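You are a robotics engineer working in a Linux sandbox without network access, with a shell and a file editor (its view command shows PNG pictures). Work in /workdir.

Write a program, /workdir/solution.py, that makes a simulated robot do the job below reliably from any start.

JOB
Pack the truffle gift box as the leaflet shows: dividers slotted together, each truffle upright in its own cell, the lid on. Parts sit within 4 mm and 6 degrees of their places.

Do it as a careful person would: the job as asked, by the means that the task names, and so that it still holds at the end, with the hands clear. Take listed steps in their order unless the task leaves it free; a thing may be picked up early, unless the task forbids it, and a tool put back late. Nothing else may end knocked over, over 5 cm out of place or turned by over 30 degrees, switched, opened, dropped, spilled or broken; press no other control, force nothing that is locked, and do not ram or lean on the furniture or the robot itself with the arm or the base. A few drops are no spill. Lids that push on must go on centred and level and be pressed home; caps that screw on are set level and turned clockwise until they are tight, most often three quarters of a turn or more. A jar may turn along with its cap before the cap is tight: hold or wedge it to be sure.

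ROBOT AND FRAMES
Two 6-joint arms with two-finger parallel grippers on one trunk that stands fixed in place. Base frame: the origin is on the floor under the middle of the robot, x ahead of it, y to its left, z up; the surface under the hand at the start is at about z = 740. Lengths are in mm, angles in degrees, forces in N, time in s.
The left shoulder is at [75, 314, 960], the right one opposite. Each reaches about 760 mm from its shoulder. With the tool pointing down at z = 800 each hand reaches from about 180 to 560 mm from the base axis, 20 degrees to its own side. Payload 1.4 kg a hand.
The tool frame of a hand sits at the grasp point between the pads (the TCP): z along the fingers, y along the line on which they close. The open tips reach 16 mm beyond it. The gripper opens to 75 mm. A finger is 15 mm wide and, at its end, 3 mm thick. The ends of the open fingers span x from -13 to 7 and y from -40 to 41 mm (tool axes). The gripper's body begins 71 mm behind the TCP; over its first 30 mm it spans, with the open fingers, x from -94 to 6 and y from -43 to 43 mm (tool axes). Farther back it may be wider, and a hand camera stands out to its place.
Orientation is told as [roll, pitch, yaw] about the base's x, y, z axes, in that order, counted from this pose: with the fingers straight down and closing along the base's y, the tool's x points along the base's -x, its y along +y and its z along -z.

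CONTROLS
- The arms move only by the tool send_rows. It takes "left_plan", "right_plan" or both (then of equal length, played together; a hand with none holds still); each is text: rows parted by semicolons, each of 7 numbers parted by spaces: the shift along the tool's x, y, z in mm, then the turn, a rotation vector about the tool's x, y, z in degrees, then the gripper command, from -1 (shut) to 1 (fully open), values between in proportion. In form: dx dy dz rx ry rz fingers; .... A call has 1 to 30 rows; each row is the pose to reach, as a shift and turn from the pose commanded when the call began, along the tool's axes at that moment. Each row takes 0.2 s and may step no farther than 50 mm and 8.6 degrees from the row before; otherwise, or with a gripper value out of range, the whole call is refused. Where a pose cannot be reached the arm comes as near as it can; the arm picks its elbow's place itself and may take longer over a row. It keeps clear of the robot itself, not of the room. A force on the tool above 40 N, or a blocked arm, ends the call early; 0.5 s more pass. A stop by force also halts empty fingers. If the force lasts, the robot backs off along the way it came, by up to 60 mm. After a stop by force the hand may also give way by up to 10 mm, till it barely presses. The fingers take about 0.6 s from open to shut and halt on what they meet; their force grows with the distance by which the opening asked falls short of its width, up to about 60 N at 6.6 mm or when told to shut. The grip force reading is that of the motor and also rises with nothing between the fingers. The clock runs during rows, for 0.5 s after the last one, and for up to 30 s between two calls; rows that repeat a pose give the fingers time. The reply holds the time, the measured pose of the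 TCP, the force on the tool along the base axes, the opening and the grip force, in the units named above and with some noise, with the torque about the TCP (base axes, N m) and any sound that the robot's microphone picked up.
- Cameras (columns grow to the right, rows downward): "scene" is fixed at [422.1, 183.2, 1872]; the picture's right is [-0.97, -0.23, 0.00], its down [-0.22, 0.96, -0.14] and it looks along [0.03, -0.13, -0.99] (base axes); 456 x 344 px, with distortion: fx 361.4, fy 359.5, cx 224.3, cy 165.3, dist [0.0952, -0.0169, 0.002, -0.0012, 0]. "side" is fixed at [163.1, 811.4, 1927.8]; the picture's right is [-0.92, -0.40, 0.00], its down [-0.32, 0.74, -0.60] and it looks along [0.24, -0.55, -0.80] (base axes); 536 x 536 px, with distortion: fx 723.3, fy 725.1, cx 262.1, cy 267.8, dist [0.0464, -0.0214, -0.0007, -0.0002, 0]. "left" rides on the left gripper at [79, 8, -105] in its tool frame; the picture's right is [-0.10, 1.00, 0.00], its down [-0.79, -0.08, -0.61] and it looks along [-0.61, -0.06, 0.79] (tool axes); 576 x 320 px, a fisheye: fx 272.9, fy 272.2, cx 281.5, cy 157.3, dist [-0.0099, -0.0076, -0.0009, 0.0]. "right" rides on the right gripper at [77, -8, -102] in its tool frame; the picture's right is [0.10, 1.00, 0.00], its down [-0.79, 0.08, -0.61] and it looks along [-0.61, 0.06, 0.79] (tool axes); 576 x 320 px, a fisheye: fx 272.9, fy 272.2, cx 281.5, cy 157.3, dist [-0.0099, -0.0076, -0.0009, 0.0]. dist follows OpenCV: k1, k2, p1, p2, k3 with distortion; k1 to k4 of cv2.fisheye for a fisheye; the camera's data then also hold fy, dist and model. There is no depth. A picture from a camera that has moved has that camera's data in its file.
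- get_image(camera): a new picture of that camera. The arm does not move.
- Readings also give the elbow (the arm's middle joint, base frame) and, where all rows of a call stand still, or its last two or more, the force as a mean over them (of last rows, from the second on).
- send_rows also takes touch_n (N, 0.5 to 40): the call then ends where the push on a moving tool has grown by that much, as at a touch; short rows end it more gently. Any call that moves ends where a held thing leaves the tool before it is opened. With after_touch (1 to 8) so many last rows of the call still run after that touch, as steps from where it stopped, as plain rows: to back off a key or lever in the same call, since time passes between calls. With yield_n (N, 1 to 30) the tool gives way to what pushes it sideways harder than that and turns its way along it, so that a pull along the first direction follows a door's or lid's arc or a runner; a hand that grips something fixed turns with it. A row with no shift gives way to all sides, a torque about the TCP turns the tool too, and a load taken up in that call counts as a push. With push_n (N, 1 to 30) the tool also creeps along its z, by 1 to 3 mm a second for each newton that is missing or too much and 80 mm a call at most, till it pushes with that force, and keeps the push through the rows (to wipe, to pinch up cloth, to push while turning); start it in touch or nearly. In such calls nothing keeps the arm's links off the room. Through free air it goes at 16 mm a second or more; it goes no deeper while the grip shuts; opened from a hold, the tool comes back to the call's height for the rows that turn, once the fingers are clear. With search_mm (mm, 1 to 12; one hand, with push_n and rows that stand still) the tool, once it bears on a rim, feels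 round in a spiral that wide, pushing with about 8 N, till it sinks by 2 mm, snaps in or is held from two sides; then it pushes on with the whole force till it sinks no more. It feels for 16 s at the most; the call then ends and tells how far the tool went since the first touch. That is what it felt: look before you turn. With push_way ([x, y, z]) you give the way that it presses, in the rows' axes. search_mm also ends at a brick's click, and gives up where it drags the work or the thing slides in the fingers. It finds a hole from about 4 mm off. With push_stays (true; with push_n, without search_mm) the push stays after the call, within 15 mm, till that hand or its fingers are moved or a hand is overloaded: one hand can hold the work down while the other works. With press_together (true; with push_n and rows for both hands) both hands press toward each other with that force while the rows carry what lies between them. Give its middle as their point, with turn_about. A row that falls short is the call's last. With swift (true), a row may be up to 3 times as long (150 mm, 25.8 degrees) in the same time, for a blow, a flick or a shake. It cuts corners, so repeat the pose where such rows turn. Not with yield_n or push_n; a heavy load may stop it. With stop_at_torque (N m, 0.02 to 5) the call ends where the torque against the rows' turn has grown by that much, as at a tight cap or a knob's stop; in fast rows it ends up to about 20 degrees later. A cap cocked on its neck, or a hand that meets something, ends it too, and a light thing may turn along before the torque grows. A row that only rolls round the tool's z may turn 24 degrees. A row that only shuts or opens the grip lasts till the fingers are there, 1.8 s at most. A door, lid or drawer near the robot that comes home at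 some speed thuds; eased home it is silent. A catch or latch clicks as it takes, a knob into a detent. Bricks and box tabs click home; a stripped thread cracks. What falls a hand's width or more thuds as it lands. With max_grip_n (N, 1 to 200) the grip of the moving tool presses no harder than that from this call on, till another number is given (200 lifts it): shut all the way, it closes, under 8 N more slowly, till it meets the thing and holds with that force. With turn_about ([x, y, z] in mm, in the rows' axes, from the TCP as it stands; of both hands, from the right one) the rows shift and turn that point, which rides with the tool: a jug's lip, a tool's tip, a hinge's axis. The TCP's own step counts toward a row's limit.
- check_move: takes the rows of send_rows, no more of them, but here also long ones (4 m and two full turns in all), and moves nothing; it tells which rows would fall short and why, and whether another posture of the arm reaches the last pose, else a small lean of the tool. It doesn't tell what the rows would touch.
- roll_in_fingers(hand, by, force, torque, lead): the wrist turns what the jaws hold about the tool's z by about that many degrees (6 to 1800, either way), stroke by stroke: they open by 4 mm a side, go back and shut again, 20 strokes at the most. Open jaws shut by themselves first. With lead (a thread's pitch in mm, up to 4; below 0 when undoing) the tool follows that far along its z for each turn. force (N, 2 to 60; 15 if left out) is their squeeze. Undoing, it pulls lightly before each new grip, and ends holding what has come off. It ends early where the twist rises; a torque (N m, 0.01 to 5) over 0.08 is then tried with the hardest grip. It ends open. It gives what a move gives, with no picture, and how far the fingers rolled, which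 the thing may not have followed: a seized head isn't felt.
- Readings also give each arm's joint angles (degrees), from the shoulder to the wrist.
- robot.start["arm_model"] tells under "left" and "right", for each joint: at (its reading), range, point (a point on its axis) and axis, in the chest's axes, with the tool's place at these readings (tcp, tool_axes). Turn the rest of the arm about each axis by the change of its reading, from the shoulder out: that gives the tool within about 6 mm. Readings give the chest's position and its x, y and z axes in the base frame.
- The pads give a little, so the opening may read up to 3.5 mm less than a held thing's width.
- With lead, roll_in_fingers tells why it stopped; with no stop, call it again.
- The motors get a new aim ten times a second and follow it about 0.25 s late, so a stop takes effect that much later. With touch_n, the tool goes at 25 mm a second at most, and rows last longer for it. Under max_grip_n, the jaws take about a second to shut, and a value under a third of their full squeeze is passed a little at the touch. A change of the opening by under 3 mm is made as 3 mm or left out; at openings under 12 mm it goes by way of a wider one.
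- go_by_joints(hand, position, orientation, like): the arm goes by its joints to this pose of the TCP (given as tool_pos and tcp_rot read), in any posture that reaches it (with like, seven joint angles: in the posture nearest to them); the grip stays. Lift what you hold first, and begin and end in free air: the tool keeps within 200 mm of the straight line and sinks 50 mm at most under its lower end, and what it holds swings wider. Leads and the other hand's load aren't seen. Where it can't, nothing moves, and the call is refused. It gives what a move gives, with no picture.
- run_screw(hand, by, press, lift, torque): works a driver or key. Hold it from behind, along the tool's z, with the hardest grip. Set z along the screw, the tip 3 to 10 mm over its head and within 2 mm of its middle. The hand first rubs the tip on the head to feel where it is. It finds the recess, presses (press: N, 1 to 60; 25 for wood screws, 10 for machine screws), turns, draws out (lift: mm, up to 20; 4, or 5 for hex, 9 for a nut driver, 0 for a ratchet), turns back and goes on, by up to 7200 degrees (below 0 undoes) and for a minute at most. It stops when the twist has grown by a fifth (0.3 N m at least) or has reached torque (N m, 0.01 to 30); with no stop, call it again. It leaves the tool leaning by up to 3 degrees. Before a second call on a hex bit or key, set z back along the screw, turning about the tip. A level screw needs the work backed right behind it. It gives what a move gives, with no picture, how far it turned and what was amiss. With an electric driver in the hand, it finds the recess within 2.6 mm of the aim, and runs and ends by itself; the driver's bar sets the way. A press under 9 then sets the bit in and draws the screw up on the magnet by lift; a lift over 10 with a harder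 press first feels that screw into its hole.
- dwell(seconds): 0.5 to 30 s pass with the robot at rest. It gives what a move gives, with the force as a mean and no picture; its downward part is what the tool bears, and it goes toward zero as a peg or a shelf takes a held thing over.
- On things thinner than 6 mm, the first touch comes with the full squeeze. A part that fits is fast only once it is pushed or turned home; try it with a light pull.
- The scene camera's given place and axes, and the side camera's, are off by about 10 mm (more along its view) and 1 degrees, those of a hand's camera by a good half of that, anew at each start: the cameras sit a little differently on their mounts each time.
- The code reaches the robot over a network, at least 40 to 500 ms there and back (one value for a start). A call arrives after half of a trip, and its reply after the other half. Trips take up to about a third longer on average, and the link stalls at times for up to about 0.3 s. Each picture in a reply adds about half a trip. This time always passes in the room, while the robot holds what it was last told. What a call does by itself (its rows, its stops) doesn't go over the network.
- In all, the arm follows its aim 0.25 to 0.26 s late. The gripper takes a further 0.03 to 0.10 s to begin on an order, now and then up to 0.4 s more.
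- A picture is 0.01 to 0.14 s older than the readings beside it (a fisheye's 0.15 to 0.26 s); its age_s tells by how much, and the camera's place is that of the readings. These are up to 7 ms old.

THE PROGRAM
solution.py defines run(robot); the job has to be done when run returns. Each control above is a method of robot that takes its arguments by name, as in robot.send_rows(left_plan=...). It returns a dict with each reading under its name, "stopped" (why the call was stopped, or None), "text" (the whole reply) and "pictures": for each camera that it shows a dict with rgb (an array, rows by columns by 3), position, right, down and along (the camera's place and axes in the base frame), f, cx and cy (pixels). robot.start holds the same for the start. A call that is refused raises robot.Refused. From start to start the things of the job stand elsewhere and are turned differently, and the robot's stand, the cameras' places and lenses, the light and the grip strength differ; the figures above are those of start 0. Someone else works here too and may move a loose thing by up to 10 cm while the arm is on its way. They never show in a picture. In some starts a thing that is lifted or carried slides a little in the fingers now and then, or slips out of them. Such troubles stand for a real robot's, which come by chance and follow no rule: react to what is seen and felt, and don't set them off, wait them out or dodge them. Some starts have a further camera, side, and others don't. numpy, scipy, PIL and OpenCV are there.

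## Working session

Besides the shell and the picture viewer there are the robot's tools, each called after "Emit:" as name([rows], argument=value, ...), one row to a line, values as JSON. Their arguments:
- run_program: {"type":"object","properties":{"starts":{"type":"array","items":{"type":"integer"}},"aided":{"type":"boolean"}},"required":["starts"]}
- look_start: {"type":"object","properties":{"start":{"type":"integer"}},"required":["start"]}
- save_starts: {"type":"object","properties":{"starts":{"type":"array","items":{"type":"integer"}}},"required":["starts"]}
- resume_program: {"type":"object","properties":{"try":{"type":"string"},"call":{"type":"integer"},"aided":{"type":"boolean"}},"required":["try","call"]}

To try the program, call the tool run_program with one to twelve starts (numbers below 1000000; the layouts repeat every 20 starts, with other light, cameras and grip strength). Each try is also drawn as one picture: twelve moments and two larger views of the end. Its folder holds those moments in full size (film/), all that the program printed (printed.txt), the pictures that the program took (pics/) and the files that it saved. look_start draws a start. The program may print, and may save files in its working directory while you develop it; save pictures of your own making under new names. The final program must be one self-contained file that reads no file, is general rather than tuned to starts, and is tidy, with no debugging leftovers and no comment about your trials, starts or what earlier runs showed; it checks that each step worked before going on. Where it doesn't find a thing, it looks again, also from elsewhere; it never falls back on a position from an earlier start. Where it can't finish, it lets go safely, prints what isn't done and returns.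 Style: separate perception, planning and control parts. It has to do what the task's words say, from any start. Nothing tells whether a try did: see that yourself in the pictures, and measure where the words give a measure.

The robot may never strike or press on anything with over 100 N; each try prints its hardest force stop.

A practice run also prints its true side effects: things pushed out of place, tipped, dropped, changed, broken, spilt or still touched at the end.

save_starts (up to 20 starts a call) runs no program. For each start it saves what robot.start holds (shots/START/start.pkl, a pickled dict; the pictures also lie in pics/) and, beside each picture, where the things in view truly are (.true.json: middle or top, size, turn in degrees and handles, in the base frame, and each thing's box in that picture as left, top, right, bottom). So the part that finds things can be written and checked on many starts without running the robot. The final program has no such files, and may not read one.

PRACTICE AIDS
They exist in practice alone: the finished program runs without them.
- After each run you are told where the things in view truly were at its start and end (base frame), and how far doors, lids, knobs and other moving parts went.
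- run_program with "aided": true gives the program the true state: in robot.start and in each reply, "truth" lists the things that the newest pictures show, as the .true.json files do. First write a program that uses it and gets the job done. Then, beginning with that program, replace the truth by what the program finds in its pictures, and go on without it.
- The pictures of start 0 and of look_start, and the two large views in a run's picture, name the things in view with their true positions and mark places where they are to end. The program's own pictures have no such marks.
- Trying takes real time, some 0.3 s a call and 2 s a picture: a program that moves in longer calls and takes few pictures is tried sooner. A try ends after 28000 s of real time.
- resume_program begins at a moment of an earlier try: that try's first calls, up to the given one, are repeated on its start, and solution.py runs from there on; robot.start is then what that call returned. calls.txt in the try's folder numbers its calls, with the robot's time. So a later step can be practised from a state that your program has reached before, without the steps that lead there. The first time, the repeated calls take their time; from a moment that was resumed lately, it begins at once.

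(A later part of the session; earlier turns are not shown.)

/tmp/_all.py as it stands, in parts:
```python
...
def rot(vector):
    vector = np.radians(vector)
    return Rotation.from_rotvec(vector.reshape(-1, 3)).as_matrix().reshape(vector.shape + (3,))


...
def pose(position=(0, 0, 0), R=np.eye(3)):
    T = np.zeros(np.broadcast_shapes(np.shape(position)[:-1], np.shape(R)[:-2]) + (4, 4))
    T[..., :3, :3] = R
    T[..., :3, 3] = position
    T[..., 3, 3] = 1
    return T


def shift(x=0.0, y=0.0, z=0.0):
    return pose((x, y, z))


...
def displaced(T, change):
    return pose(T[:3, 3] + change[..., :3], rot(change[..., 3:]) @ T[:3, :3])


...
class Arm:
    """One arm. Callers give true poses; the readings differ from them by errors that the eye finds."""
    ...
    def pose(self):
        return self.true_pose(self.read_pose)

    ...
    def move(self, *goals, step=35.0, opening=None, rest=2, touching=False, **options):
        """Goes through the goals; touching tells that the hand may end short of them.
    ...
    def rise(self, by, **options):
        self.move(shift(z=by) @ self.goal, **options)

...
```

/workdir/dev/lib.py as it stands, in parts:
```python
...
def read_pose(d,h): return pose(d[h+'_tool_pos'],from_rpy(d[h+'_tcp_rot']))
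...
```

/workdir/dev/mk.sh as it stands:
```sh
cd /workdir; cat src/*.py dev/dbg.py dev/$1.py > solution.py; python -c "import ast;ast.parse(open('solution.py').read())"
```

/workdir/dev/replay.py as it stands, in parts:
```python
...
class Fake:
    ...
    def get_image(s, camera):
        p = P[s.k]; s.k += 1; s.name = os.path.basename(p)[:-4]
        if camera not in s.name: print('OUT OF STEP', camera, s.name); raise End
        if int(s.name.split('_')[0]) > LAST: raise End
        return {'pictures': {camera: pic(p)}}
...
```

```bash
cd /workdir && sed -n 630,668p runs/104_start9046/calls.txt | cut -c1-260; grep -n "lid \|^lid\|through\|match\|knob" runs/104_start9046/notes.txt | cut -c1-260 | head -40
```

```text
630 966.4 s send_rows
631 969.7 s send_rows
632 971.9 s send_rows
633 972.1 s get_image
634 976.7 s send_rows
635 976.9 s get_image
636 978.6 s send_rows
637 979.7 s send_rows
638 980.9 s send_rows
639 982.0 s send_rows
640 982.2 s get_image
641 983.8 s send_rows
642 984.9 s send_rows
643 986.0 s send_rows
644 987.2 s send_rows
645 987.4 s get_image
646 989.0 s send_rows
647 990.1 s send_rows
648 991.3 s send_rows
649 992.4 s send_rows
650 992.6 s get_image
651 994.2 s send_rows
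652 995.3 s send_rows
653 996.4 s send_rows
654 997.6 s send_rows
655 997.8 s get_image
656 1000.5 s send_rows
657 1000.8 s get_image
658 1003.1 s send_rows
659 1004.5 s send_rows
660 1006.2 s send_rows
661 1008.3 s send_rows
662 1008.5 s get_image
663 1012.5 s send_rows
664 1015.2 s send_rows
665 1015.4 s get_image
666 1019.8 s send_rows
667 1020.0 s get_image
668 1024.7 s send_rows
16:  16   18 step find the box, the lid and the trays
1177: 613 1215 step match the arms
1184: 619 1226 match [ 2.55  5.47 -0.    0.    0.   -0.54]
1186: 619 1226 step put the lid on
1189: 622 1232 locate right lid 0.98 [ 9.55  6.17 -1.33  1.41  0.7  -0.37]
1191: 624 1235 locate right lid 0.94 [-1.66  0.06 -0.33 -0.69  0.03  0.21]
1195: 628 1239 locate right lid 0.93 [ 0.03 -0.43  0.11 -0.03  0.03 -0.04]
1196: 628 1239 knob [-0.83  0.5  -0.04 -0.14 -0.04 -0.06]
1205: 635 1259 lid [ 2.34  2.14 56.13  0.51  0.48  0.44] [] []
1212: 640 1266 lid [-0.33  1.11 42.31  0.22  0.17 -0.56] [] []
1219: 645 1273 lid [-1.12  0.69 42.24 -0.28 -0.29  0.29] [] []
1226: 650 1281 lid [-2.99  0.63 43.44 -0.12 -0.05  0.15] [] []
1233: 655 1288 lid [ 0.54  1.81 41.97  0.27 -0.04 -0.79] [] []
1237: 657 1294 lid [ 1.3   1.49 30.83 -0.24 -0.17 -0.84] [] []
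1244: 662 1309 lid [ 1.5   2.14 30.3  -0.09 -0.1  -0.98] [] []
1264: 667 1321 through +4.1,-3.2 +0.6,+1.0 -4.4,-5.8 +1.5,+2.5 -0.9,+5.0 +0.8,+1.9 +3.3,-5.2 +3.1,+3.4 -2.9,-5.8 +1.5,-0.5 +2.6,-3.0 -0.0,-0.4
1266: 667 1321 step take the lid off again
1269: 670 1328 locate right lid 0.93 [ 1.47  1.89  0.28  0.41 -0.09 -0.09]
1271: 672 1331 locate right lid 0.89 [ 1.16  1.24 -0.01 -0.79 -0.08  0.31]
1274: 675 1335 locate right lid 0.86 [ 0.    0.36 -0.05 -0.04 -0.08 -0.01]
1275: 675 1335 knob [ 0.35  0.15  0.42 -0.12  0.17 -0.13]
3642:1265 2495 step match the arms
3651:1274 2515 match [ 0.31  0.38 -0.    0.    0.    0.17]
3653:1274 2515 step put the lid on
3656:1277 2520 locate right lid 0.97 [-3.55  3.82 -0.32  0.62 -0.09 -0.29]
3658:1279 2522 locate right lid 0.93 [-0.71  0.16 -0.31 -0.69  0.03  0.28]
3661:1282 2525 locate right lid 0.92 [ 1.11 -0.55  0.16 -0.03  0.11 -0.05]
3662:1282 2525 knob [-0.4   1.24  1.01  0.03 -0.28 -0.07]
3671:1289 2541 lid [ 0.41  2.58 56.75  0.92  0.44  0.17] [] []
3678:1294 2547 lid [-1.19  1.32 39.78  0.01 -0.06 -0.02] [] []
3682:1296 2552 lid [ 0.58  1.07 30.82  0.11 -0.25 -0.86] [] []
3689:1301 2564 lid [ 1.05  0.64 30.41  0.11  0.01 -1.03] [] []
3709:1306 2575 through +0.6,+0.3 +0.8,+1.4 +2.3,+0.3 +1.7,-0.8 +0.9,+2.1 +0.8,-0.5 +0.5,+0.8 +0.2,-0.3 +1.9,-0.4 +2.9,+0.3 -0.3,-0.4
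```

```bash
cd /workdir && cat src/60_arm.py && cat dev/dbg.py
```

```text
# ======================================================================
# Control
# ======================================================================

class Trouble(Exception):
    """A step that could not be done."""


class Arm:
    """One arm. Callers give true poses; the readings differ from them by errors that the eye finds."""

    OPEN = 74.8
    pinching = False

    def __init__(self, robot, hand):
        self.robot, self.hand = robot, hand
        self.side = 1 if hand == "left" else -1
        self.chain = Kinematics(self.side)
        self.set_errors(np.zeros(3), np.zeros(3))
        self._take(robot.start)
        self.aim = self.read_pose
        self.asked_opening = self.OPEN
        self.eye = Eye(robot, self)
        self.load = self.site = None

    def _take(self, reply):
        turned = Rotation.from_euler("xyz", reply[self.hand + "_tcp_rot"], degrees=True).as_matrix()
        self.read_pose = pose(reply[self.hand + "_tool_pos"], turned @ FINGERS_DOWN)
        self.opening = reply[self.hand + "_gripper_width"]
        self.force, self.grip_force = np.array(reply[self.hand + "_ft_force"]), reply[self.hand + "_grip_force"]
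        self.reply = reply

    def _call(self, control, **arguments):
        try:
            self._take(control(**arguments))
        except self.robot.Refused as refusal:
            raise Trouble("the %s arm refused: %s" % (self.hand, refusal))

    def set_errors(self, wrist, drift):
        self.offsets = np.concatenate([np.zeros(3), wrist])
        self.drift, self.lean = np.array(drift, float), np.eye(3)
        self.corrections = {}

    def attend(self, site):
        """The errors differ with the posture, so each site keeps its own corrections."""
        self.corrections[self.site] = self.drift, self.lean
        self.site = site
        self.drift, self.lean = self.corrections.get(site, (self.drift, self.lean))

    def forget(self, site, instead):
        """Drops a site's corrections, which looks from a swaying arm may have spoilt, and goes by another's."""
        self.attend(instead)
        self.corrections.pop(site, None)

    def correct(self, change):
        self.drift = self.drift + change[:3]
        self.lean = rot(change[3:]) @ self.lean

    def true_pose(self, read):
        T = self.chain.forward(self.chain.solve(read)[0] + self.offsets)
        return pose(T[:3, 3] + self.drift, self.lean @ T[:3, :3])

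    def joints_for(self, T):
        q, spare = self.chain.solve(pose(T[:3, 3] - self.drift, self.lean.T @ T[:3, :3]))
        return q - self.offsets, spare

    def reaches(self, T, spare=12.0):
        """Whether the pose leaves the elbow bent, both as it is read and as it truly is."""
        q, left = self.joints_for(T)
        return min(left, self.chain.solve(T)[1]) >= spare and bool(np.all((q > self.chain.LOW) & (q < self.chain.HIGH)))

    @property
    def pose(self):
        return self.true_pose(self.read_pose)

    @property
    def goal(self):
        """Where the tool would be if nothing touched it."""
        return self.true_pose(self.aim)

    def swing_to(self, goal):
        """A long move through free air, by the joints."""
        read = self.chain.forward(self.joints_for(goal)[0])
        angles = Rotation.from_matrix(read[:3, :3] @ FINGERS_DOWN).as_euler("xyz", degrees=True)
        self._call(self.robot.go_by_joints, hand=self.hand, position=read[:3, 3].tolist(), orientation=angles.tolist())
        self.aim = read if np.linalg.norm(difference(read, self.read_pose)) < 10 else self.read_pose

    def _path(self, goals, step):
        """Poses as read, row by row: the tool goes straight while the wrist turns evenly.

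        A nearly straight elbow has to bend fast for a small step, which makes the arm sway; there the rows are shorter.
        """
        here, path, shares = self.goal, [], np.linspace(0, 1, 13)
        for goal in goals:
            start, end = self.joints_for(here)[0], self.joints_for(goal)[0]
            change = difference(goal, here)

            def joints_at(share):
                R = self.true_pose(self.chain.forward(start + share * (end - start)))[:3, :3]
                return self.joints_for(pose(here[:3, 3] + share * change[:3], R))[0]

            turning = max(np.linalg.norm(change[3:]), abs(end[5] + end[0] - start[5] - start[0]))
            plain = max(np.linalg.norm(change[:3]) / step, turning / min(6.0, step / 2.5), 0.5)
            bending = np.abs(np.diff([joints_at(share)[2] for share in shares])) / 10
            rows = np.cumsum([0, *np.maximum(plain * shares[1], bending)])
            ends = np.linspace(0, rows[-1], int(np.ceil(rows[-1])) + 1)[1:]
            path += [self.chain.forward(joints_at(share)) for share in np.interp(ends, rows, shares)]
            here = goal
        return path

    def move(self, *goals, step=35.0, opening=None, rest=2, touching=False, **options):
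        """Goes through the goals; touching tells that the hand may end short of them.

        A move that ends in free air also corrects the estimate of where the motors aim.
        """
        path = self._path(goals, step) or [self.aim]
        path += [path[-1]] * rest
        if opening is not None:
            self.asked_opening, self.pinching = opening, False
        fingers = np.clip(2 * self.asked_opening / self.OPEN - 1, -1, 1)
        while path:
            part, path = path[:28], path[28:]
            rows = [" ".join("%.3f" % v for v in (*untwist(inverse(self.aim) @ T), fingers)) for T in part]
            self._call(self.robot.send_rows, **{self.hand + "_plan": "; ".join(rows)}, **options)
            self.aim = part[-1]
            miss = difference(self.read_pose, self.aim)
            note("move", self.hand, self.pose[:3, 3], miss, self.force, self.grip_force, self.opening, self.reply["stopped"])
            if self.reply["stopped"]:
                self.aim = self.read_pose
                if "left the tool" in self.reply["stopped"] and not (self.pinching and self.grip_force > HOLD):
                    self.load = None
                raise Trouble("the %s arm was stopped: %s" % (self.hand, self.reply["stopped"]))
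        if goals and not touching:
            if miss[2] > 3 and self.force[2] > 9:
                raise Trouble("the %s hand came down on something" % self.hand)
            short = np.linalg.norm(miss[:3])
            self.aim = displaced(self.aim, miss * (0.5 if short < 6 else 1.0))
            if short > 25:
                raise Trouble("the %s arm doesn't get there" % self.hand)

    def settle(self, goal, within=0.7, tries=4):
        """Goes to the goal and works off what the joints' friction leaves."""
        for _ in range(tries):
            self.move(goal, step=15.0, rest=1)
            miss = difference(self.pose, goal)
            if np.linalg.norm(miss[:3]) < within and np.linalg.norm(miss[3:]) < 0.6 * within:
                break

    def rise(self, by, **options):
        self.move(shift(z=by) @ self.goal, **options)

    def steered_to(self, goal):
        """Where to aim so that the tool gets to the goal, if it trails its aim as it does now."""
        return goal @ inverse(self.pose) @ self.goal

    def sink(self, most):
        """Goes on down in short steps till something bears the tool."""
        free = np.clip(self.force[2], 0.5, 2.5)
        for _ in range(int(most / 3)):
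            self.rise(-3, touching=True)
            if self.force[2] > free + 3:
                break

    def fingers(self, opening, rest=3, **options):
        self.move(opening=opening, rest=rest, **options)

    def shut(self, force):
        self.fingers(0, rest=7, max_grip_n=force)

    def nudge(self):
        """Closes the jaws by their least step. The order lies well within that step, or they may make two."""
        with suppress(Trouble):   # a soft thing that gives is told as a loss
            self.fingers(self.opening - 0.76 * STEP, max_grip_n=200)
        self.pinching = True

    def pinch(self):
        """Takes hold of a truffle. One step too many dents it, so after too light a hold the jaws begin anew, narrower."""
        wide = self.opening
        roomy = wide > PINCH + 3 * STEP
        for narrower in range(4 if roomy else 1):
            if narrower:
                self.fingers(wide, rest=2)
            if roomy:
                self.fingers(PINCH - narrower + 2 * STEP, rest=2, max_grip_n=200)
                self.nudge()
            if not roomy or self.grip_force < HOLD and self.opening > PINCH - narrower + 1.2:
                self.nudge()
            note("pinch", float(narrower), self.opening, self.grip_force)
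            if self.grip_force >= HOLD:
                break

    @property
    def closed(self):
        return self.pinching or self.asked_opening < 14 or self.grip_force > HOLD

    def grip(self, site, thing, force=None):
        """Shuts the fingers on a thing of the site with this force; without one, pinches it."""
        if force:
            self.shut(force)
        else:
            self.pinch()
        site.things = [other for other in site.things if other is not thing]
        self.load, thing.source = thing, site

    def let_go(self, opening):
        """Opens this far, but by no less than what the jaws take for a step."""
        self.fingers(max(opening, self.opening + 0.8 * STEP))
        self.load = None

    def park(self):
        """Goes up and back to the arm's own side, unless it is there."""
        goal = parking_pose(self.side)
        if np.linalg.norm(difference(self.pose, goal)) > 20:
            self.move(way_out(self, self.goal), goal)

    def see(self, site, *spreads, **options):
        """Finds the site. A look that fails or corrects the hand by much is repeated: the arm may have swayed."""
        for _ in range(4):
            before = self.pose
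            view = self.eye.look(site, spreads or (NEAR, FAR), **options)
            change = difference(self.pose, before)
            if view and abs(change[2]) < 4.5 and np.linalg.norm(change[3:]) < 1.3:
                break
        if not view:
            raise Trouble("lost sight of the " + site.name)
        return view

    def carrying_to(self, place):
        """The tool pose that has the load at this place."""
        return place @ inverse(self.load.held)


import pickle, time
np.set_printoptions(precision=2, suppress=True, linewidth=200)
NOTES = open('notes.txt', 'w'); LOG = []; T0 = time.time(); STATE = {'n': 0, 'truth': None, 'pic': None}


def note(tag, *args, fit=None):
    print('%4d %4.0f %s' % (STATE['n'], time.time() - T0, tag), *['%.2f' % a if isinstance(a, float) else a for a in args], flush=True, file=NOTES)
    if fit is not None and fit.sights:
        im = cv2.resize(fit.sights[0][0].rgb[..., ::-1], None, fx=2, fy=2, interpolation=cv2.INTER_CUBIC)
        for (view, _, _), (at, _), shown, good in zip(fit.sights, fit._outlines(fit.x), fit.shown, fit.matched):
            if view.rgb is not fit.sights[0][0].rgb: continue
            for u, g in zip(at[shown > 0], good[shown > 0]):
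                x, y = np.rint(u * 2 + .5).astype(int); im[y:y + 2, x:x + 2] = (0, 255, 0) if g else (0, 0, 255)
        STATE['k'] = STATE.get('k', 0) + 1
        cv2.imwrite('fit_%03d_%03d_%s.jpg' % (STATE['n'], STATE['k'], tag), im[::-1, ::-1], [1, 93, cv2.IMWRITE_JPEG_SAMPLING_FACTOR, cv2.IMWRITE_JPEG_SAMPLING_FACTOR_444])


class Spy:
    def __init__(s, robot): s.robot = robot; s.start = robot.start; s.Refused = robot.Refused; s.last = robot.start

    def __getattr__(s, name):
        def call(**kw):
            STATE['n'] += 1
            r = getattr(s.robot, name)(**kw)
            if r.get('truth'): STATE['truth'] = r['truth']
            if name == 'get_image':
                LOG.append(dict(n=STATE['n'], cam=kw['camera'], pic={k: v for k, v in r['pictures'][kw['camera']].items() if k != 'rgb'}, truth=r.get('truth'),
                                read={k: v for k, v in s.last.items() if k not in ('pictures', 'truth', 'text')},
                                state={k: copy.deepcopy(f()) for k, f in WATCH.items()}))
            else: s.last = r
            return r
        return call


WATCH = {}; MOVES = []
for _k, _s in enumerate(TOPPLED): globals()['TOPPLED_%d' % _k] = _s
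del _s


def tell(site): return [(t.kind[:3],*(site.pose@t.place)[:3,3].round().astype(int).tolist())+(('az%d'%np.degrees(np.arctan2(*(site.pose[:3,:3]@t.shape.axis)[1::-1])),) if t.shape in TOPPLED else ()) for t in site.things if t.shape not in SEATED.values()]


_look = Eye.look
def look(self, site, spreads=(NEAR, FAR), covers=(), **kw):
    names = {id(v): k for k, v in globals().items() if isinstance(v, Shape)}; load = self.arm.load
    info = dict(shape=names[id(site.shape)], pose=site.pose, things=[(t.kind, names[id(t.shape)], t.place) for t in site.things],
                held=[(names[id(load.shape)], load.held)] if load else [], covers=[(names[id(s)], T) for s, T in covers], spreads=spreads)
    view = _look(self, site, spreads, covers, **kw)
    info['result'] = view.pose if view else None; LOG[-1]['look'] = info
    return view
Eye.look = look


def watch(eyes):
    for h, e in eyes.items():
        WATCH[h] = lambda e=e: dict(mount=e.mount, pose=e.arm.pose, offsets=e.arm.offsets, drift=e.arm.drift, lean=e.arm.lean)


def checkpoint(job):
    save(job, '%02d' % len(job.steps)); note('step', job.steps[0][0])


def run(robot):
    try: main(Spy(robot))
    except Trouble as e: print('TROUBLE', e)
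    finally: pickle.dump(LOG, open('log.pkl', 'wb'))


def save(job, name):
    """checkpoint for resume_program"""
    robot = job.robot
    class P(pickle.Pickler):
        def persistent_id(s, o):
            if o is robot: return 'robot'
            if isinstance(o, Shape): return next(k for k, v in globals().items() if v is o)
            if isinstance(o, (type, type(save))) and globals().get(o.__name__) is o: return o.__name__
            if isinstance(o, dict) and 'pictures' in o: return 'reply'
    steps, job.steps = job.steps, len(job.steps)
    P(open('cp_%s.pkl' % name, 'wb')).dump((STATE['n'], job)); job.steps = steps; note('checkpoint', name, 'call', STATE['n'])
    open('cp_%s.key' % name, 'w').write(repr(robot.last['left_tool_pos'] + robot.last['right_tool_pos']))


def restore(robot, path=None):
    import glob
    if path is None:
        here = np.array(list(robot.start['left_tool_pos']) + list(robot.start['right_tool_pos']))
        keys = sorted(glob.glob('/workdir/runs/*/cp_*.key'), reverse=True)
        path = min(keys, key=lambda k: round(np.abs(np.array(eval(open(k).read())) - here).max(), 2))[:-3] + 'pkl'
    print('resumed', path)
    class U(pickle.Unpickler):
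        def persistent_load(s, k): return robot if k == 'robot' else robot.start if k == 'reply' else globals()[k]
    STATE['n'], job = U(open(path, 'rb')).load(); watch({a.hand: a.eye for a in job.arms})
    age = int(path.split("/")[-2][:3]); job.steps = job.plan()[-job.steps - (age < 40) - (age < 46):]; job.__dict__.setdefault("reopenings", 0); job.__dict__.setdefault("taken", None); job.troubled = False; [a.__dict__.setdefault("grip_force", 0) for a in job.arms]; [t.__dict__.setdefault("earlier", []) for t in job.trays.values()]
    return job


def truth(name, near=None):
    ts = [t for t in STATE['truth'] or [] if name in t['name']]
    if near is not None: ts = sorted(ts, key=lambda t: np.hypot(*(near[:2, 3] - t['centre'][:2])))[:1]
    return [(*[int(v) for v in t['centre']], int(t['yaw']), t['tilt']) for t in ts]


def report(site):
    print('site', site.pose[:3, 3], round(heading(site.pose), 1), [(t.kind[:5], *np.round((site.pose @ t.place)[:2, 3]).astype(int).tolist()) for t in site.things])
```

```bash
cd /workdir && cat dev/t54.py; python dev/t54.py | tail -60 | cut -c1-220; sed -n 1226,1245p runs/104_start9046/notes.txt | cut -c1-200; grep -n "LID_LEAD\|LID_SKIRT\|JOLTED\|^TOLERANCE\|CLEARLY" src/*.py | cut -c1-200
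```

```text
"""lid placements in the notes"""
import glob, re, numpy as np
np.set_printoptions(precision=1, suppress=True, linewidth=200)
def vecs(l): return [np.array(x.split(), float) for x in re.findall(r'\[([-\d\. e]+)\]', l) if x.strip()]
def offs(l): return np.array([[float(v) for v in p.split(',')] if p != 'None' else [np.nan] * 2 for p in l.split()[3:]])
for f in sorted(glob.glob('runs/*/notes.txt')):
    if int(f[5:8]) < 53: continue
    L = open(f).read().split('\n'); before = None; lid = None; ev = []; last_move = None; nl = 0
    for l in L:
        w = l.split()
        if len(w) < 3: continue
        if w[2] == 'inspect': before = offs(l); ev = []; lid = None
        if w[2] == 'move' and w[3] == 'right': last_move = vecs(l)
        if w[2] == 'lid':
            v = vecs(l)[0]; nl += 1
            if lid is not None and lid[2] > 39.5 and last_move[1][2] > 2.2 and v[2] < lid[2] - 1.5:
                ev.append('n%d pre %s post %s F %s' % (nl, lid[[0, 1, 3, 4, 5]], v[[0, 1, 2, 5]], last_move[2])); nl = 0
            lid = v
        if w[2] == 'through':
            a = offs(l); j = np.abs(a - before).max() if before is not None and a.shape == before.shape else np.abs(a).max()
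            print(f[5:19], 'JOLT' if j > 2.5 else '    ', '%.1f' % j, ' | '.join(ev)); ev = []
053_start4000/      1.0 n6 pre [  -0.3   -1.3   -0.2    0.  -179.6] post [ -2.3  -0.5  35.1 179.8] F [-1.8 -0.6 11.2] | n4 pre [   0.7   -1.5   -0.    -0.  -179.9] post [  -2.3    2.    34.5 -179.2] F [-0.7  1.2 10.7] | 
053_start4010/      0.9 n5 pre [-1.   0.5 -0.  -0.  -0.1] post [-0.   0.1 30.9 -0. ] F [1.2 2.6 5.1]
053_start4011/      1.2 n6 pre [   0.5   -1.8    0.    -0.4 -179.8] post [  -1.2   -0.3   35.  -179.6] F [-1.6  0.9 12.9] | n5 pre [   0.5   -1.9   -0.1    0.2 -179.7] post [ -1.5  -1.6  31.1 180. ] F [-0.1 -0.2  4.1]
053_start4012/      1.0 n6 pre [  0.1  -0.1  -0.2  -0.1 180. ] post [  -0.7   -0.4   31.2 -179.8] F [0.7 0.6 7. ]
053_start4013/      0.8 n4 pre [   0.1   -0.1   -0.2    0.1 -180. ] post [  -0.5   -0.8   30.6 -179.9] F [-0.6 -2.   5.3]
053_start4014/      0.7 n4 pre [-0.9  0.7  0.2  0.  -0.1] post [-0.2  1.  30.8 -0. ] F [-0.5  0.1  5. ]
053_start4015/      1.1 n4 pre [  1.   -0.3   0.   -0.5 179.8] post [ -0.1  -0.5  31.1 179.8] F [-0.6 -0.1  6.3]
053_start4016/      0.9 n6 pre [ -0.4  -0.8  -0.   -0.1 180. ] post [  -0.6    0.    30.5 -179.8] F [-0.2  0.5  6.3]
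053_start4017/      0.7 n4 pre [   0.7   -1.    -0.4   -0.1 -179.8] post [ -0.3  -0.2  31.  180. ] F [1.6 2.1 1.4]
053_start4018/      1.0 n3 pre [-0.1  0.4 -0.1 -0.  -0.1] post [ 0.4  0.  30.9 -0.1] F [-0.7 -0.4  5.5]
062_start6020/      0.7 n6 pre [  -0.5    0.3   -0.3   -0.  -179.8] post [ -0.4   0.3  30.8 180. ] F [-2.9 -2.2  8.7]
062_start6033/      0.9 n5 pre [   0.6   -0.9    0.3    0.2 -179.9] post [  -1.2    0.1   31.2 -179.8] F [-1.2  1.2 10.4]
062_start6035/      0.9 n6 pre [   1.6   -0.6    0.2    0.1 -179.8] post [  -0.5    0.2   35.2 -179.6] F [1.2 1.5 9.9] | n3 pre [  0.9  -2.1   0.3   0.  179.8] post [ -0.2  -1.4  30.4 179.7] F [-0.7  0.   3.7]
071_start6033/      2.1 n4 pre [ -0.   -0.1   0.1  -0.2 180. ] post [  -0.7    0.4   31.4 -179.8] F [-1.7 -1.8  3.5]
077_start6033/      2.4 n6 pre [  0.1  -2.    0.1   0.4 179.9] post [ -0.9  -1.1  31.2 179.9] F [-3.2 -2.9  5.7]
079_start6033/      0.8 n3 pre [   0.5   -1.5    0.1   -0.1 -180. ] post [  -0.6    0.3   31.2 -179.9] F [-0.1  1.   5.2]
083_start82167      1.2 n3 pre [  0.7  -0.7   0.1   0.1 179.7] post [ -0.8   0.8  31.5 180. ] F [-2.9 -3.8  5.5]
097_start9006/      0.8 n3 pre [0.1 0.4 0.1 0.  0.1] post [ 0.6 -0.7 30.8  0.1] F [-0.3  0.4  9.9]
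104_start9041/      1.4 n5 pre [-0.2  0.5 -0.5 -0.1  0.2] post [ 0.2  0.3 30.8  0.2] F [-0.5  0.8  4.4]
104_start9042/      1.0 n6 pre [ -0.2  -0.5   0.1  -0.1 180. ] post [   0.2   -0.9   30.8 -179.9] F [1.4 2.4 7. ]
104_start9043/      0.8 n4 pre [-0.5  0.9 -0.7  0.2 -0.4] post [ 0.8  0.7 30.9 -0.8] F [ 0.2 -0.6  3.4]
104_start9046/ JOLT 7.6 n6 pre [ 0.5  1.8  0.3 -0.  -0.8] post [ 1.3  1.5 30.8 -0.8] F [-0.4 -0.4  5.9]
104_start9046/ JOLT 2.9 n4 pre [-1.2  1.3  0.  -0.1 -0. ] post [ 0.6  1.1 30.8 -0.9] F [-0.3  0.   3.5]
 650 1281 lid [-2.99  0.63 43.44 -0.12 -0.05  0.15] [] []
 651 1282 move right [412.14  17.23 817.62] [-0.43 -0.31  0.06  0.06 -0.13  0.16] [-3.6 -3.1 -0.1] 43.80 22.60 None
 652 1284 move right [413.15  18.73 817.92] [ 0.57  1.19  0.36  0.06 -0.03  0.06] [-3.4 -4.1  0. ] 43.10 22.60 None
 653 1285 move right [412.26  18.93 817.63] [-0.33  1.39  0.06 -0.03  0.07  0.02] [-0.6 -1.2  0.7] 42.80 22.60 None
 654 1287 move right [411.85  17.83 816.64] [-0.73  0.29 -0.94 -0.12  0.17 -0.03] [ 1.4  0.4 -1.3] 43.80 22.60 None
 655 1288 locate left box 0.66 [-1.55 -1.53  0.63 -0.13  0.04  0.  ]
 655 1288 in_hand 0.86 [ 0.91  0.2  -0.1   0.1  -0.15 -0.76]
 655 1288 lid [ 0.54  1.81 41.97  0.27 -0.04 -0.79] [] []
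 656 1292 move right [412.35  17.73 804.73] [ 0.13  0.04  3.6   0.12 -0.12 -0.13] [-0.4 -0.4  5.9] 43.50 22.60 None
 657 1294 locate left box 0.57 [ 0.18 -0.25  0.18 -0.04  0.01  0.  ]
 657 1294 in_hand 0.83 [ 0.77  0.31  0.77 -0.3   0.04  0.06]
 657 1294 lid [ 1.3   1.49 30.83 -0.24 -0.17 -0.84] [] []
 658 1300 move right [413.44  17.62 801.17] [ 1.23 -0.06 10.    0.12 -1.12 -0.23] [-1.6  0.5 17.1] 43.30 22.80 None
 659 1304 move right [413.65  18.83 803.46] [ 1.43  1.14  1.3   0.21 -1.22 -0.18] [-0.2 -0.6 -0.6] 43.70 22.80 None
 660 1306 move right [412.45  18.03 802.62] [ 0.23  0.34  0.5   0.39 -0.82 -0.2 ] [ 3.7  2.7 -1.1] 0.00 47.80 None
 661 1308 move right [412.93  16.92 871.14] [ 0.73 -0.76 -1.    0.12 -0.52 -0.13] [ 3.3  3.7 -0.3] 0.00 47.80 None
 662 1309 locate left box 0.58 [-0.32 -3.63 -0.67 -0.03  0.01  0.02]
 662 1309 in_hand 0.92 [ 1.5   2.14  0.3  -0.09 -0.1  -0.98]
 662 1309 lid [ 1.5   2.14 30.3  -0.09 -0.1  -0.98] [] []
 662 1309 checkpoint 01 call 662
src/25_shapes.py:14:LID_SKIRT = 9.0
src/25_shapes.py:191:        panes_out = walls(x, y, frame, z) + [block(bar, y, LID_SKIRT, z)]
src/50_survey.py:5:CLEARLY = 0.08   # by how much a lying truffle has to fit the views better than a standing one
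src/50_survey.py:100:        if colour_fit(votes, shape).max() + weight > upright + CLEARLY:
src/50_survey.py:108:    return best if gain > CLEARLY and votes.sum() > 25 else None
src/55_plan.py:8:TOLERANCE = 2.6                               # a truffle that is seen farther off is centred anew
src/55_plan.py:9:JOLTED = 3.8                                  # the same under the lid, which has to come off for it
src/55_plan.py:21:LID_LEAD = (-0.6, 0.8, 0.0)                   # the lid is aimed inward, since friction takes a sinking hand outward
src/55_plan.py:282:    return facing_on(box, shift(z=BOX_SIZE[2] - LID_SKIRT), 90)
src/70_skills.py:607:        above = seat @ shift(*aside, LID_SKIRT + 4) @ shift(*LID_LEAD)
src/70_skills.py:613:        lid = moved(lid, shift(z=-LID_SKIRT - 8 - miss[2]) @ arm.goal, (2, 2, 3, 2, 2, 1), touching=True)
src/70_skills.py:616:        lid = moved(lid, shift(z=LID_SKIRT + 10) @ arm.goal, (2, 2, 3, 2, 2, 1), touching=True)
src/70_skills.py:637:    return [truffle for truffle in seen if min(apart(truffle.place, place) for _, place in TRUFFLES) > JOLTED]
```

```bash
cd /workdir && cat > dev/e35.py <<'EOF'


def main(robot):
    robot.start["pictures"] = robot.get_image(camera="right")["pictures"]
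    arm = Arm(robot, 'right'); arm.asked_opening = 0
    arm.aim = displaced(arm.read_pose, -np.array([-0.73, 0.29, -0.94, -0.12, 0.17, -0.03]) * 0.5)
    def show(tag):
        r = robot.get_image(camera='left'); T = r['truth']
        print(tag, arm.read_pose[:3, 3], arm.force, [(t['name'][:3], *[int(v) for v in t['centre']], t['yaw'], t['tilt']) for t in T if 'box' in t['name'] or 'lid' in t['name']], [t['tilt'] for t in T if 'truffle' in t['name']])
    show('start')
    for k in range(11):
        arm.rise(-1.5, step=1.5, touching=True, rest=0); show('down')
EOF
sh dev/mk.sh e35
```

```text
(no output)
```

Emit:
resume_program(try="104_start9046", call=655, aided=true)

```text
start 9046: the program ran to its end; ended at 1013 s after 24 calls; force stops 0; side effects: gift lid is still touched; picture: runs/106_start9046/film.png
truly, at the start (base frame, mm): gift box middle [566.0, -10.0, 759.0], turned -113.0 degrees; long divider middle [658.0, 350.0, 759.0], turned -90.0 degrees; long divider middle [698.0, 350.0, 759.0], turned -90.0 degrees; short divider middle [448.0, -275.0, 759.0], turned -90.0 degrees; short divider middle [483.0, -275.0, 759.0], turned -90.0 degrees; short divider middle [518.0, -275.0, 759.0], turned -90.0 degrees; carob truffle middle [468.0, 437.0, 763.0], turned -90.0 degrees; carob truffle middle [468.0, 379.0, 763.0], turned -90.0 degrees; carob truffle middle [468.0, 321.0, 763.0], turned -90.0 degrees; carob truffle middle [468.0, 263.0, 763.0], turned -90.0 degrees; coconut truffle middle [528.0, 437.0, 763.0], turned -90.0 degrees; coconut truffle middle [528.0, 379.0, 763.0], turned -90.0 degrees; coconut truffle middle [528.0, 321.0, 763.0], turned -90.0 degrees; coconut truffle middle [528.0, 263.0, 763.0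], turned -90.0 degrees; raspberry truffle middle [588.0, 437.0, 763.0], turned -90.0 degrees; raspberry truffle middle [588.0, 379.0, 763.0], turned -90.0 degrees
truly, at the end (base frame, mm): gift box middle [413.0, 11.0, 759.0], turned -88.0 degrees; long divider middle [392.0, 11.0, 756.0], turned -88.0 degrees; long divider middle [434.0, 13.0, 756.0], turned -88.0 degrees; short divider middle [413.0, 12.0, 756.0], turned -178.0 degrees; short divider middle [411.0, 54.0, 756.0], turned -176.0 degrees; short divider middle [415.0, -31.0, 756.0], turned -177.0 degrees; carob truffle middle [458.0, -51.0, 760.0], turned -119.0 degrees; carob truffle middle [451.0, 77.0, 760.0], turned -107.0 degrees; carob truffle middle [375.0, -53.0, 760.0], turned -97.0 degrees; carob truffle middle [367.0, 74.0, 760.0], turned -86.0 degrees; coconut truffle middle [455.0, -7.0, 760.0], turned -113.0 degrees; coconut truffle middle [371.0, 32.0, 760.0], turned -104.0 degrees; coconut truffle middle [415.0, -52.0, 760.0], turned 174.0 degrees; coconut truffle middle [412.0, 74.0, 760.0], turned -175.0 degrees; raspberry truffle middle [454.0, 34.0, 760.0], turned -109.0 degrees; raspberry truffle middle [372.0, -10.0, 760.0], turned -102.0 degrees
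start [409.5  12.5 818.2] [ 1.   1.  -0.6] [('gif', 413, 11, 759, -88.0, 0)] [0, 0, 0, 0, 0, 0, 0, 0, 0, 0]
down [409.2  12.  817.7] [2.4 1.5 0.2] [('gif', 413, 11, 759, -88.0, 0)] [0, 0, 0, 0, 0, 0, 0, 0, 0, 0]
down [409.   11.9 816.4] [0.4 0.2 0.4] [('gif', 413, 11, 759, -88.0, 0)] [0, 0, 0, 0, 0, 0, 0, 0, 0, 0]
down [409.4  12.8 815.6] [-0.2 -0.6  0.5] [('gif', 413, 11, 759, -88.0, 0)] [0, 0, 0, 0, 0, 0, 0, 0, 0, 0]
down [409.6  13.2 813.5] [-1.1 -1.6  1. ] [('gif', 413, 11, 759, -88.0, 0)] [0, 0, 0, 0, 0, 0, 0, 0, 0, 0]
down [409.6  13.3 812.2] [-0.7 -1.4  1.4] [('gif', 413, 11, 759, -88.0, 0)] [0, 0, 0, 0, 0, 0, 0, 0, 0, 0]
down [409.1  13.6 810.5] [0.3 0.3 1. ] [('gif', 413, 11, 759, -88.0, 0)] [0, 0, 0, 0, 0, 0, 0, 0, 0, 0]
down [409.   13.2 809.5] [ 1.  -0.2  0.8] [('gif', 413, 11, 759, -88.0, 0)] [0, 0, 0, 0, 0, 0, 0, 0, 0, 0]
down [409.2  12.8 807.7] [-0.1  0.3  0.8] [('gif', 413, 11, 759, -88.0, 0)] [0, 0, 0, 0, 0, 0, 0, 0, 0, 0]
down [409.7  12.5 807. ] [-0.1 -0.1  2.5] [('gif', 413, 11, 759, -88.0, 0)] [0, 0, 0, 0, 0, 0, 0, 0, 0, 0]
down [409.3  12.8 806.1] [0.9 1.5 5.8] [('gif', 413, 11, 759, -88.0, 0)] [0, 0, 0, 0, 0, 0, 0, 0, 0, 0]
down [409.1  12.8 805.5] [-4.3 -3.8  9. ] [('gif', 413, 11, 759, -88.0, 0)] [0, 0, 0, 0, 0, 0, 0, 0, 0, 0]
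```

```bash
cd /workdir && cat > dev/e35.py <<'EOF'


def main(robot):
    robot.start["pictures"] = robot.get_image(camera="right")["pictures"]
    arm = Arm(robot, 'right'); arm.asked_opening = 0
    arm.aim = displaced(arm.read_pose, -np.array([-0.73, 0.29, -0.94, -0.12, 0.17, -0.03]) * 0.5)
    def state():
        T = robot.get_image(camera='left')['truth']
        box = next(t for t in T if 'box' in t['name'])
        tr = [t for t in T if 'truffle' in t['name']]
        return np.array([*box['centre'][:2], box['yaw']], float), np.array([t['centre'][:2] for t in tr], float), max(t['tilt'] for t in tr)
    b0, t0, _ = state(); top = arm.goal; rng = np.random.default_rng(1); b, t = b0, t0
    for k in range(16):
        off = rng.uniform(-1, 1, 3) * (2.2, 2.2, 0.9)
        for step in ((1, 3) if k % 2 else (3, 1)):
            above = shift(*(b[:2] - b0[:2] + off[:2])) @ top
            above = pose(above[:3, 3], rot([0, 0, off[2] + b[2] - b0[2]]) @ above[:3, :3])
            arm.move(above, step=5, touching=True)
            arm.rise(-16, step=step, touching=True); z, f = arm.read_pose[2, 3], arm.force
            b1, t1, tilt = state()
            j = np.abs(t1 - t).max() if t1.shape == t.shape else -1
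            print(k, 'v%d' % step, off.round(1), 'z %.1f F %.0f' % (z, f[2]), 'box', b1 - b, 'truffles', j, 'tilt', tilt)
            arm.rise(16, step=3, touching=True)
            b, t, _ = state()
            if np.abs(b - b1).max() > 1 or t.shape == t1.shape and np.abs(t - t1).max() > 1: print('   on the way up', b - b1, np.abs(t - t1).max() if t.shape == t1.shape else '')
EOF
sh dev/mk.sh e35
```

```text
(no output)
```

Emit:
resume_program(try="104_start9046", call=655, aided=true)

```text
start 9046: the program ran to its end; ended at 1244 s after 162 calls; force stops 0; side effects: gift lid is still touched; picture: runs/107_start9046/film.png
truly, at the start (base frame, mm): gift box middle [566.0, -10.0, 759.0], turned -113.0 degrees; long divider middle [658.0, 350.0, 759.0], turned -90.0 degrees; long divider middle [698.0, 350.0, 759.0], turned -90.0 degrees; short divider middle [448.0, -275.0, 759.0], turned -90.0 degrees; short divider middle [483.0, -275.0, 759.0], turned -90.0 degrees; short divider middle [518.0, -275.0, 759.0], turned -90.0 degrees; carob truffle middle [468.0, 437.0, 763.0], turned -90.0 degrees; carob truffle middle [468.0, 379.0, 763.0], turned -90.0 degrees; carob truffle middle [468.0, 321.0, 763.0], turned -90.0 degrees; carob truffle middle [468.0, 263.0, 763.0], turned -90.0 degrees; coconut truffle middle [528.0, 437.0, 763.0], turned -90.0 degrees; coconut truffle middle [528.0, 379.0, 763.0], turned -90.0 degrees; coconut truffle middle [528.0, 321.0, 763.0], turned -90.0 degrees; coconut truffle middle [528.0, 263.0, 763.0], turned -90.0 degrees; raspberry truffle middle [588.0, 437.0, 763.0], turned -90.0 degrees; raspberry truffle middle [588.0, 379.0, 763.0], turned -90.0 degrees
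truly, at the end (base frame, mm): gift box middle [414.0, 12.0, 759.0], turned -87.0 degrees; long divider middle [393.0, 11.0, 756.0], turned -87.0 degrees; long divider middle [435.0, 14.0, 756.0], turned -87.0 degrees; short divider middle [414.0, 13.0, 756.0], turned -177.0 degrees; short divider middle [411.0, 55.0, 756.0], turned -175.0 degrees; short divider middle [416.0, -30.0, 756.0], turned -175.0 degrees; carob truffle middle [460.0, -49.0, 760.0], turned -118.0 degrees; carob truffle middle [450.0, 79.0, 760.0], turned -106.0 degrees; carob truffle middle [377.0, -53.0, 760.0], turned -96.0 degrees; carob truffle middle [367.0, 74.0, 760.0], turned -85.0 degrees; coconut truffle middle [456.0, -5.0, 760.0], turned -112.0 degrees; coconut truffle middle [371.0, 32.0, 760.0], turned -103.0 degrees; coconut truffle middle [417.0, -51.0, 760.0], turned 175.0 degrees; coconut truffle middle [411.0, 75.0, 760.0], turned -174.0 degrees; raspberry truffle middle [454.0, 35.0, 760.0], turned -108.0 degrees; raspberry truffle middle [373.0, -10.0, 760.0], turned -101.0 degrees
0 v3 [ 0.1  2.  -0.6] z 812.9 F 18 box [0. 0. 0.] truffles 1.0 tilt 0
0 v1 [ 0.1  2.  -0.6] z 812.7 F 20 box [0. 0. 0.] truffles 1.0 tilt 0
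1 v1 [ 2.  -0.8 -0.1] z 806.5 F 5 box [0. 0. 0.] truffles 1.0 tilt 0
1 v3 [ 2.  -0.8 -0.1] z 805.5 F 4 box [0. 0. 0.] truffles 0.0 tilt 0
2 v3 [ 1.4 -0.4  0.1] z 805.3 F 4 box [0. 0. 0.] truffles 0.0 tilt 0
2 v1 [ 1.4 -0.4  0.1] z 805.5 F 4 box [0. 0. 0.] truffles 1.0 tilt 0
3 v1 [-2.1  1.1  0.1] z 811.7 F 20 box [0. 0. 0.] truffles 1.0 tilt 0
3 v3 [-2.1  1.1  0.1] z 805.6 F 3 box [0. 0. 0.] truffles 0.0 tilt 0
4 v3 [-0.7  1.3 -0.4] z 805.2 F 5 box [0. 0. 0.] truffles 0.0 tilt 0
4 v1 [-0.7  1.3 -0.4] z 805.2 F 5 box [0. 0. 0.] truffles 0.0 tilt 0
5 v1 [-0.2 -1.6 -0.2] z 811.8 F 18 box [0. 0. 0.] truffles 1.0 tilt 0
5 v3 [-0.2 -1.6 -0.2] z 812.1 F 17 box [0. 1. 0.] truffles 1.0 tilt 0
6 v3 [-1.3 -1.   0.5] z 812.4 F 15 box [0. 0. 0.] truffles 1.0 tilt 0
6 v1 [-1.3 -1.   0.5] z 812.0 F 17 box [1. 0. 0.] truffles 1.0 tilt 0
7 v1 [-1.  -0.1  0.9] z 811.8 F 17 box [0. 0. 0.] truffles 1.0 tilt 0
7 v3 [-1.  -0.1  0.9] z 805.3 F 3 box [0. 0. 0.] truffles 0.0 tilt 0
8 v3 [2.  1.  0.1] z 807.8 F 11 box [1. 0. 0.] truffles 0.0 tilt 0
8 v1 [2.  1.  0.1] z 808.3 F 10 box [0. 0. 0.] truffles 0.0 tilt 0
9 v1 [-1.  -1.5  0.8] z 811.5 F 16 box [0. 0. 0.] truffles 1.0 tilt 0
9 v3 [-1.  -1.5  0.8] z 808.2 F 6 box [0. 0. 0.] truffles 1.0 tilt 0
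10 v3 [ 0.1 -1.7  0.2] z 807.7 F 9 box [0. 0. 0.] truffles 0.0 tilt 0
10 v1 [ 0.1 -1.7  0.2] z 807.7 F 10 box [0. 0. 0.] truffles 0.0 tilt 0
11 v1 [1.2 0.5 0.8] z 807.7 F 8 box [0. 0. 0.] truffles 1.0 tilt 0
11 v3 [1.2 0.5 0.8] z 805.9 F 2 box [0. 0. 0.] truffles 0.0 tilt 0
12 v3 [-2.   0.1 -0.1] z 807.6 F 8 box [0. 0. 0.] truffles 1.0 tilt 0
12 v1 [-2.   0.1 -0.1] z 807.5 F 8 box [1. 0. 0.] truffles 0.0 tilt 0
13 v1 [-1.9  0.6  0.6] z 807.3 F 8 box [0. 0. 0.] truffles 0.0 tilt 0
13 v3 [-1.9  0.6  0.6] z 807.5 F 8 box [0. 0. 0.] truffles 0.0 tilt 0
14 v3 [ 0.4 -1.1  0.6] z 805.7 F 2 box [0. 0. 0.] truffles 0.0 tilt 0
14 v1 [ 0.4 -1.1  0.6] z 810.7 F 15 box [0. 0. 0.] truffles 1.0 tilt 0
15 v1 [0.  0.  0.5] z 803.9 F 3 box [0. 0. 0.] truffles 1.0 tilt 0
15 v3 [0.  0.  0.5] z 804.4 F 1 box [0. 0. 0.] truffles 0.0 tilt 0
```

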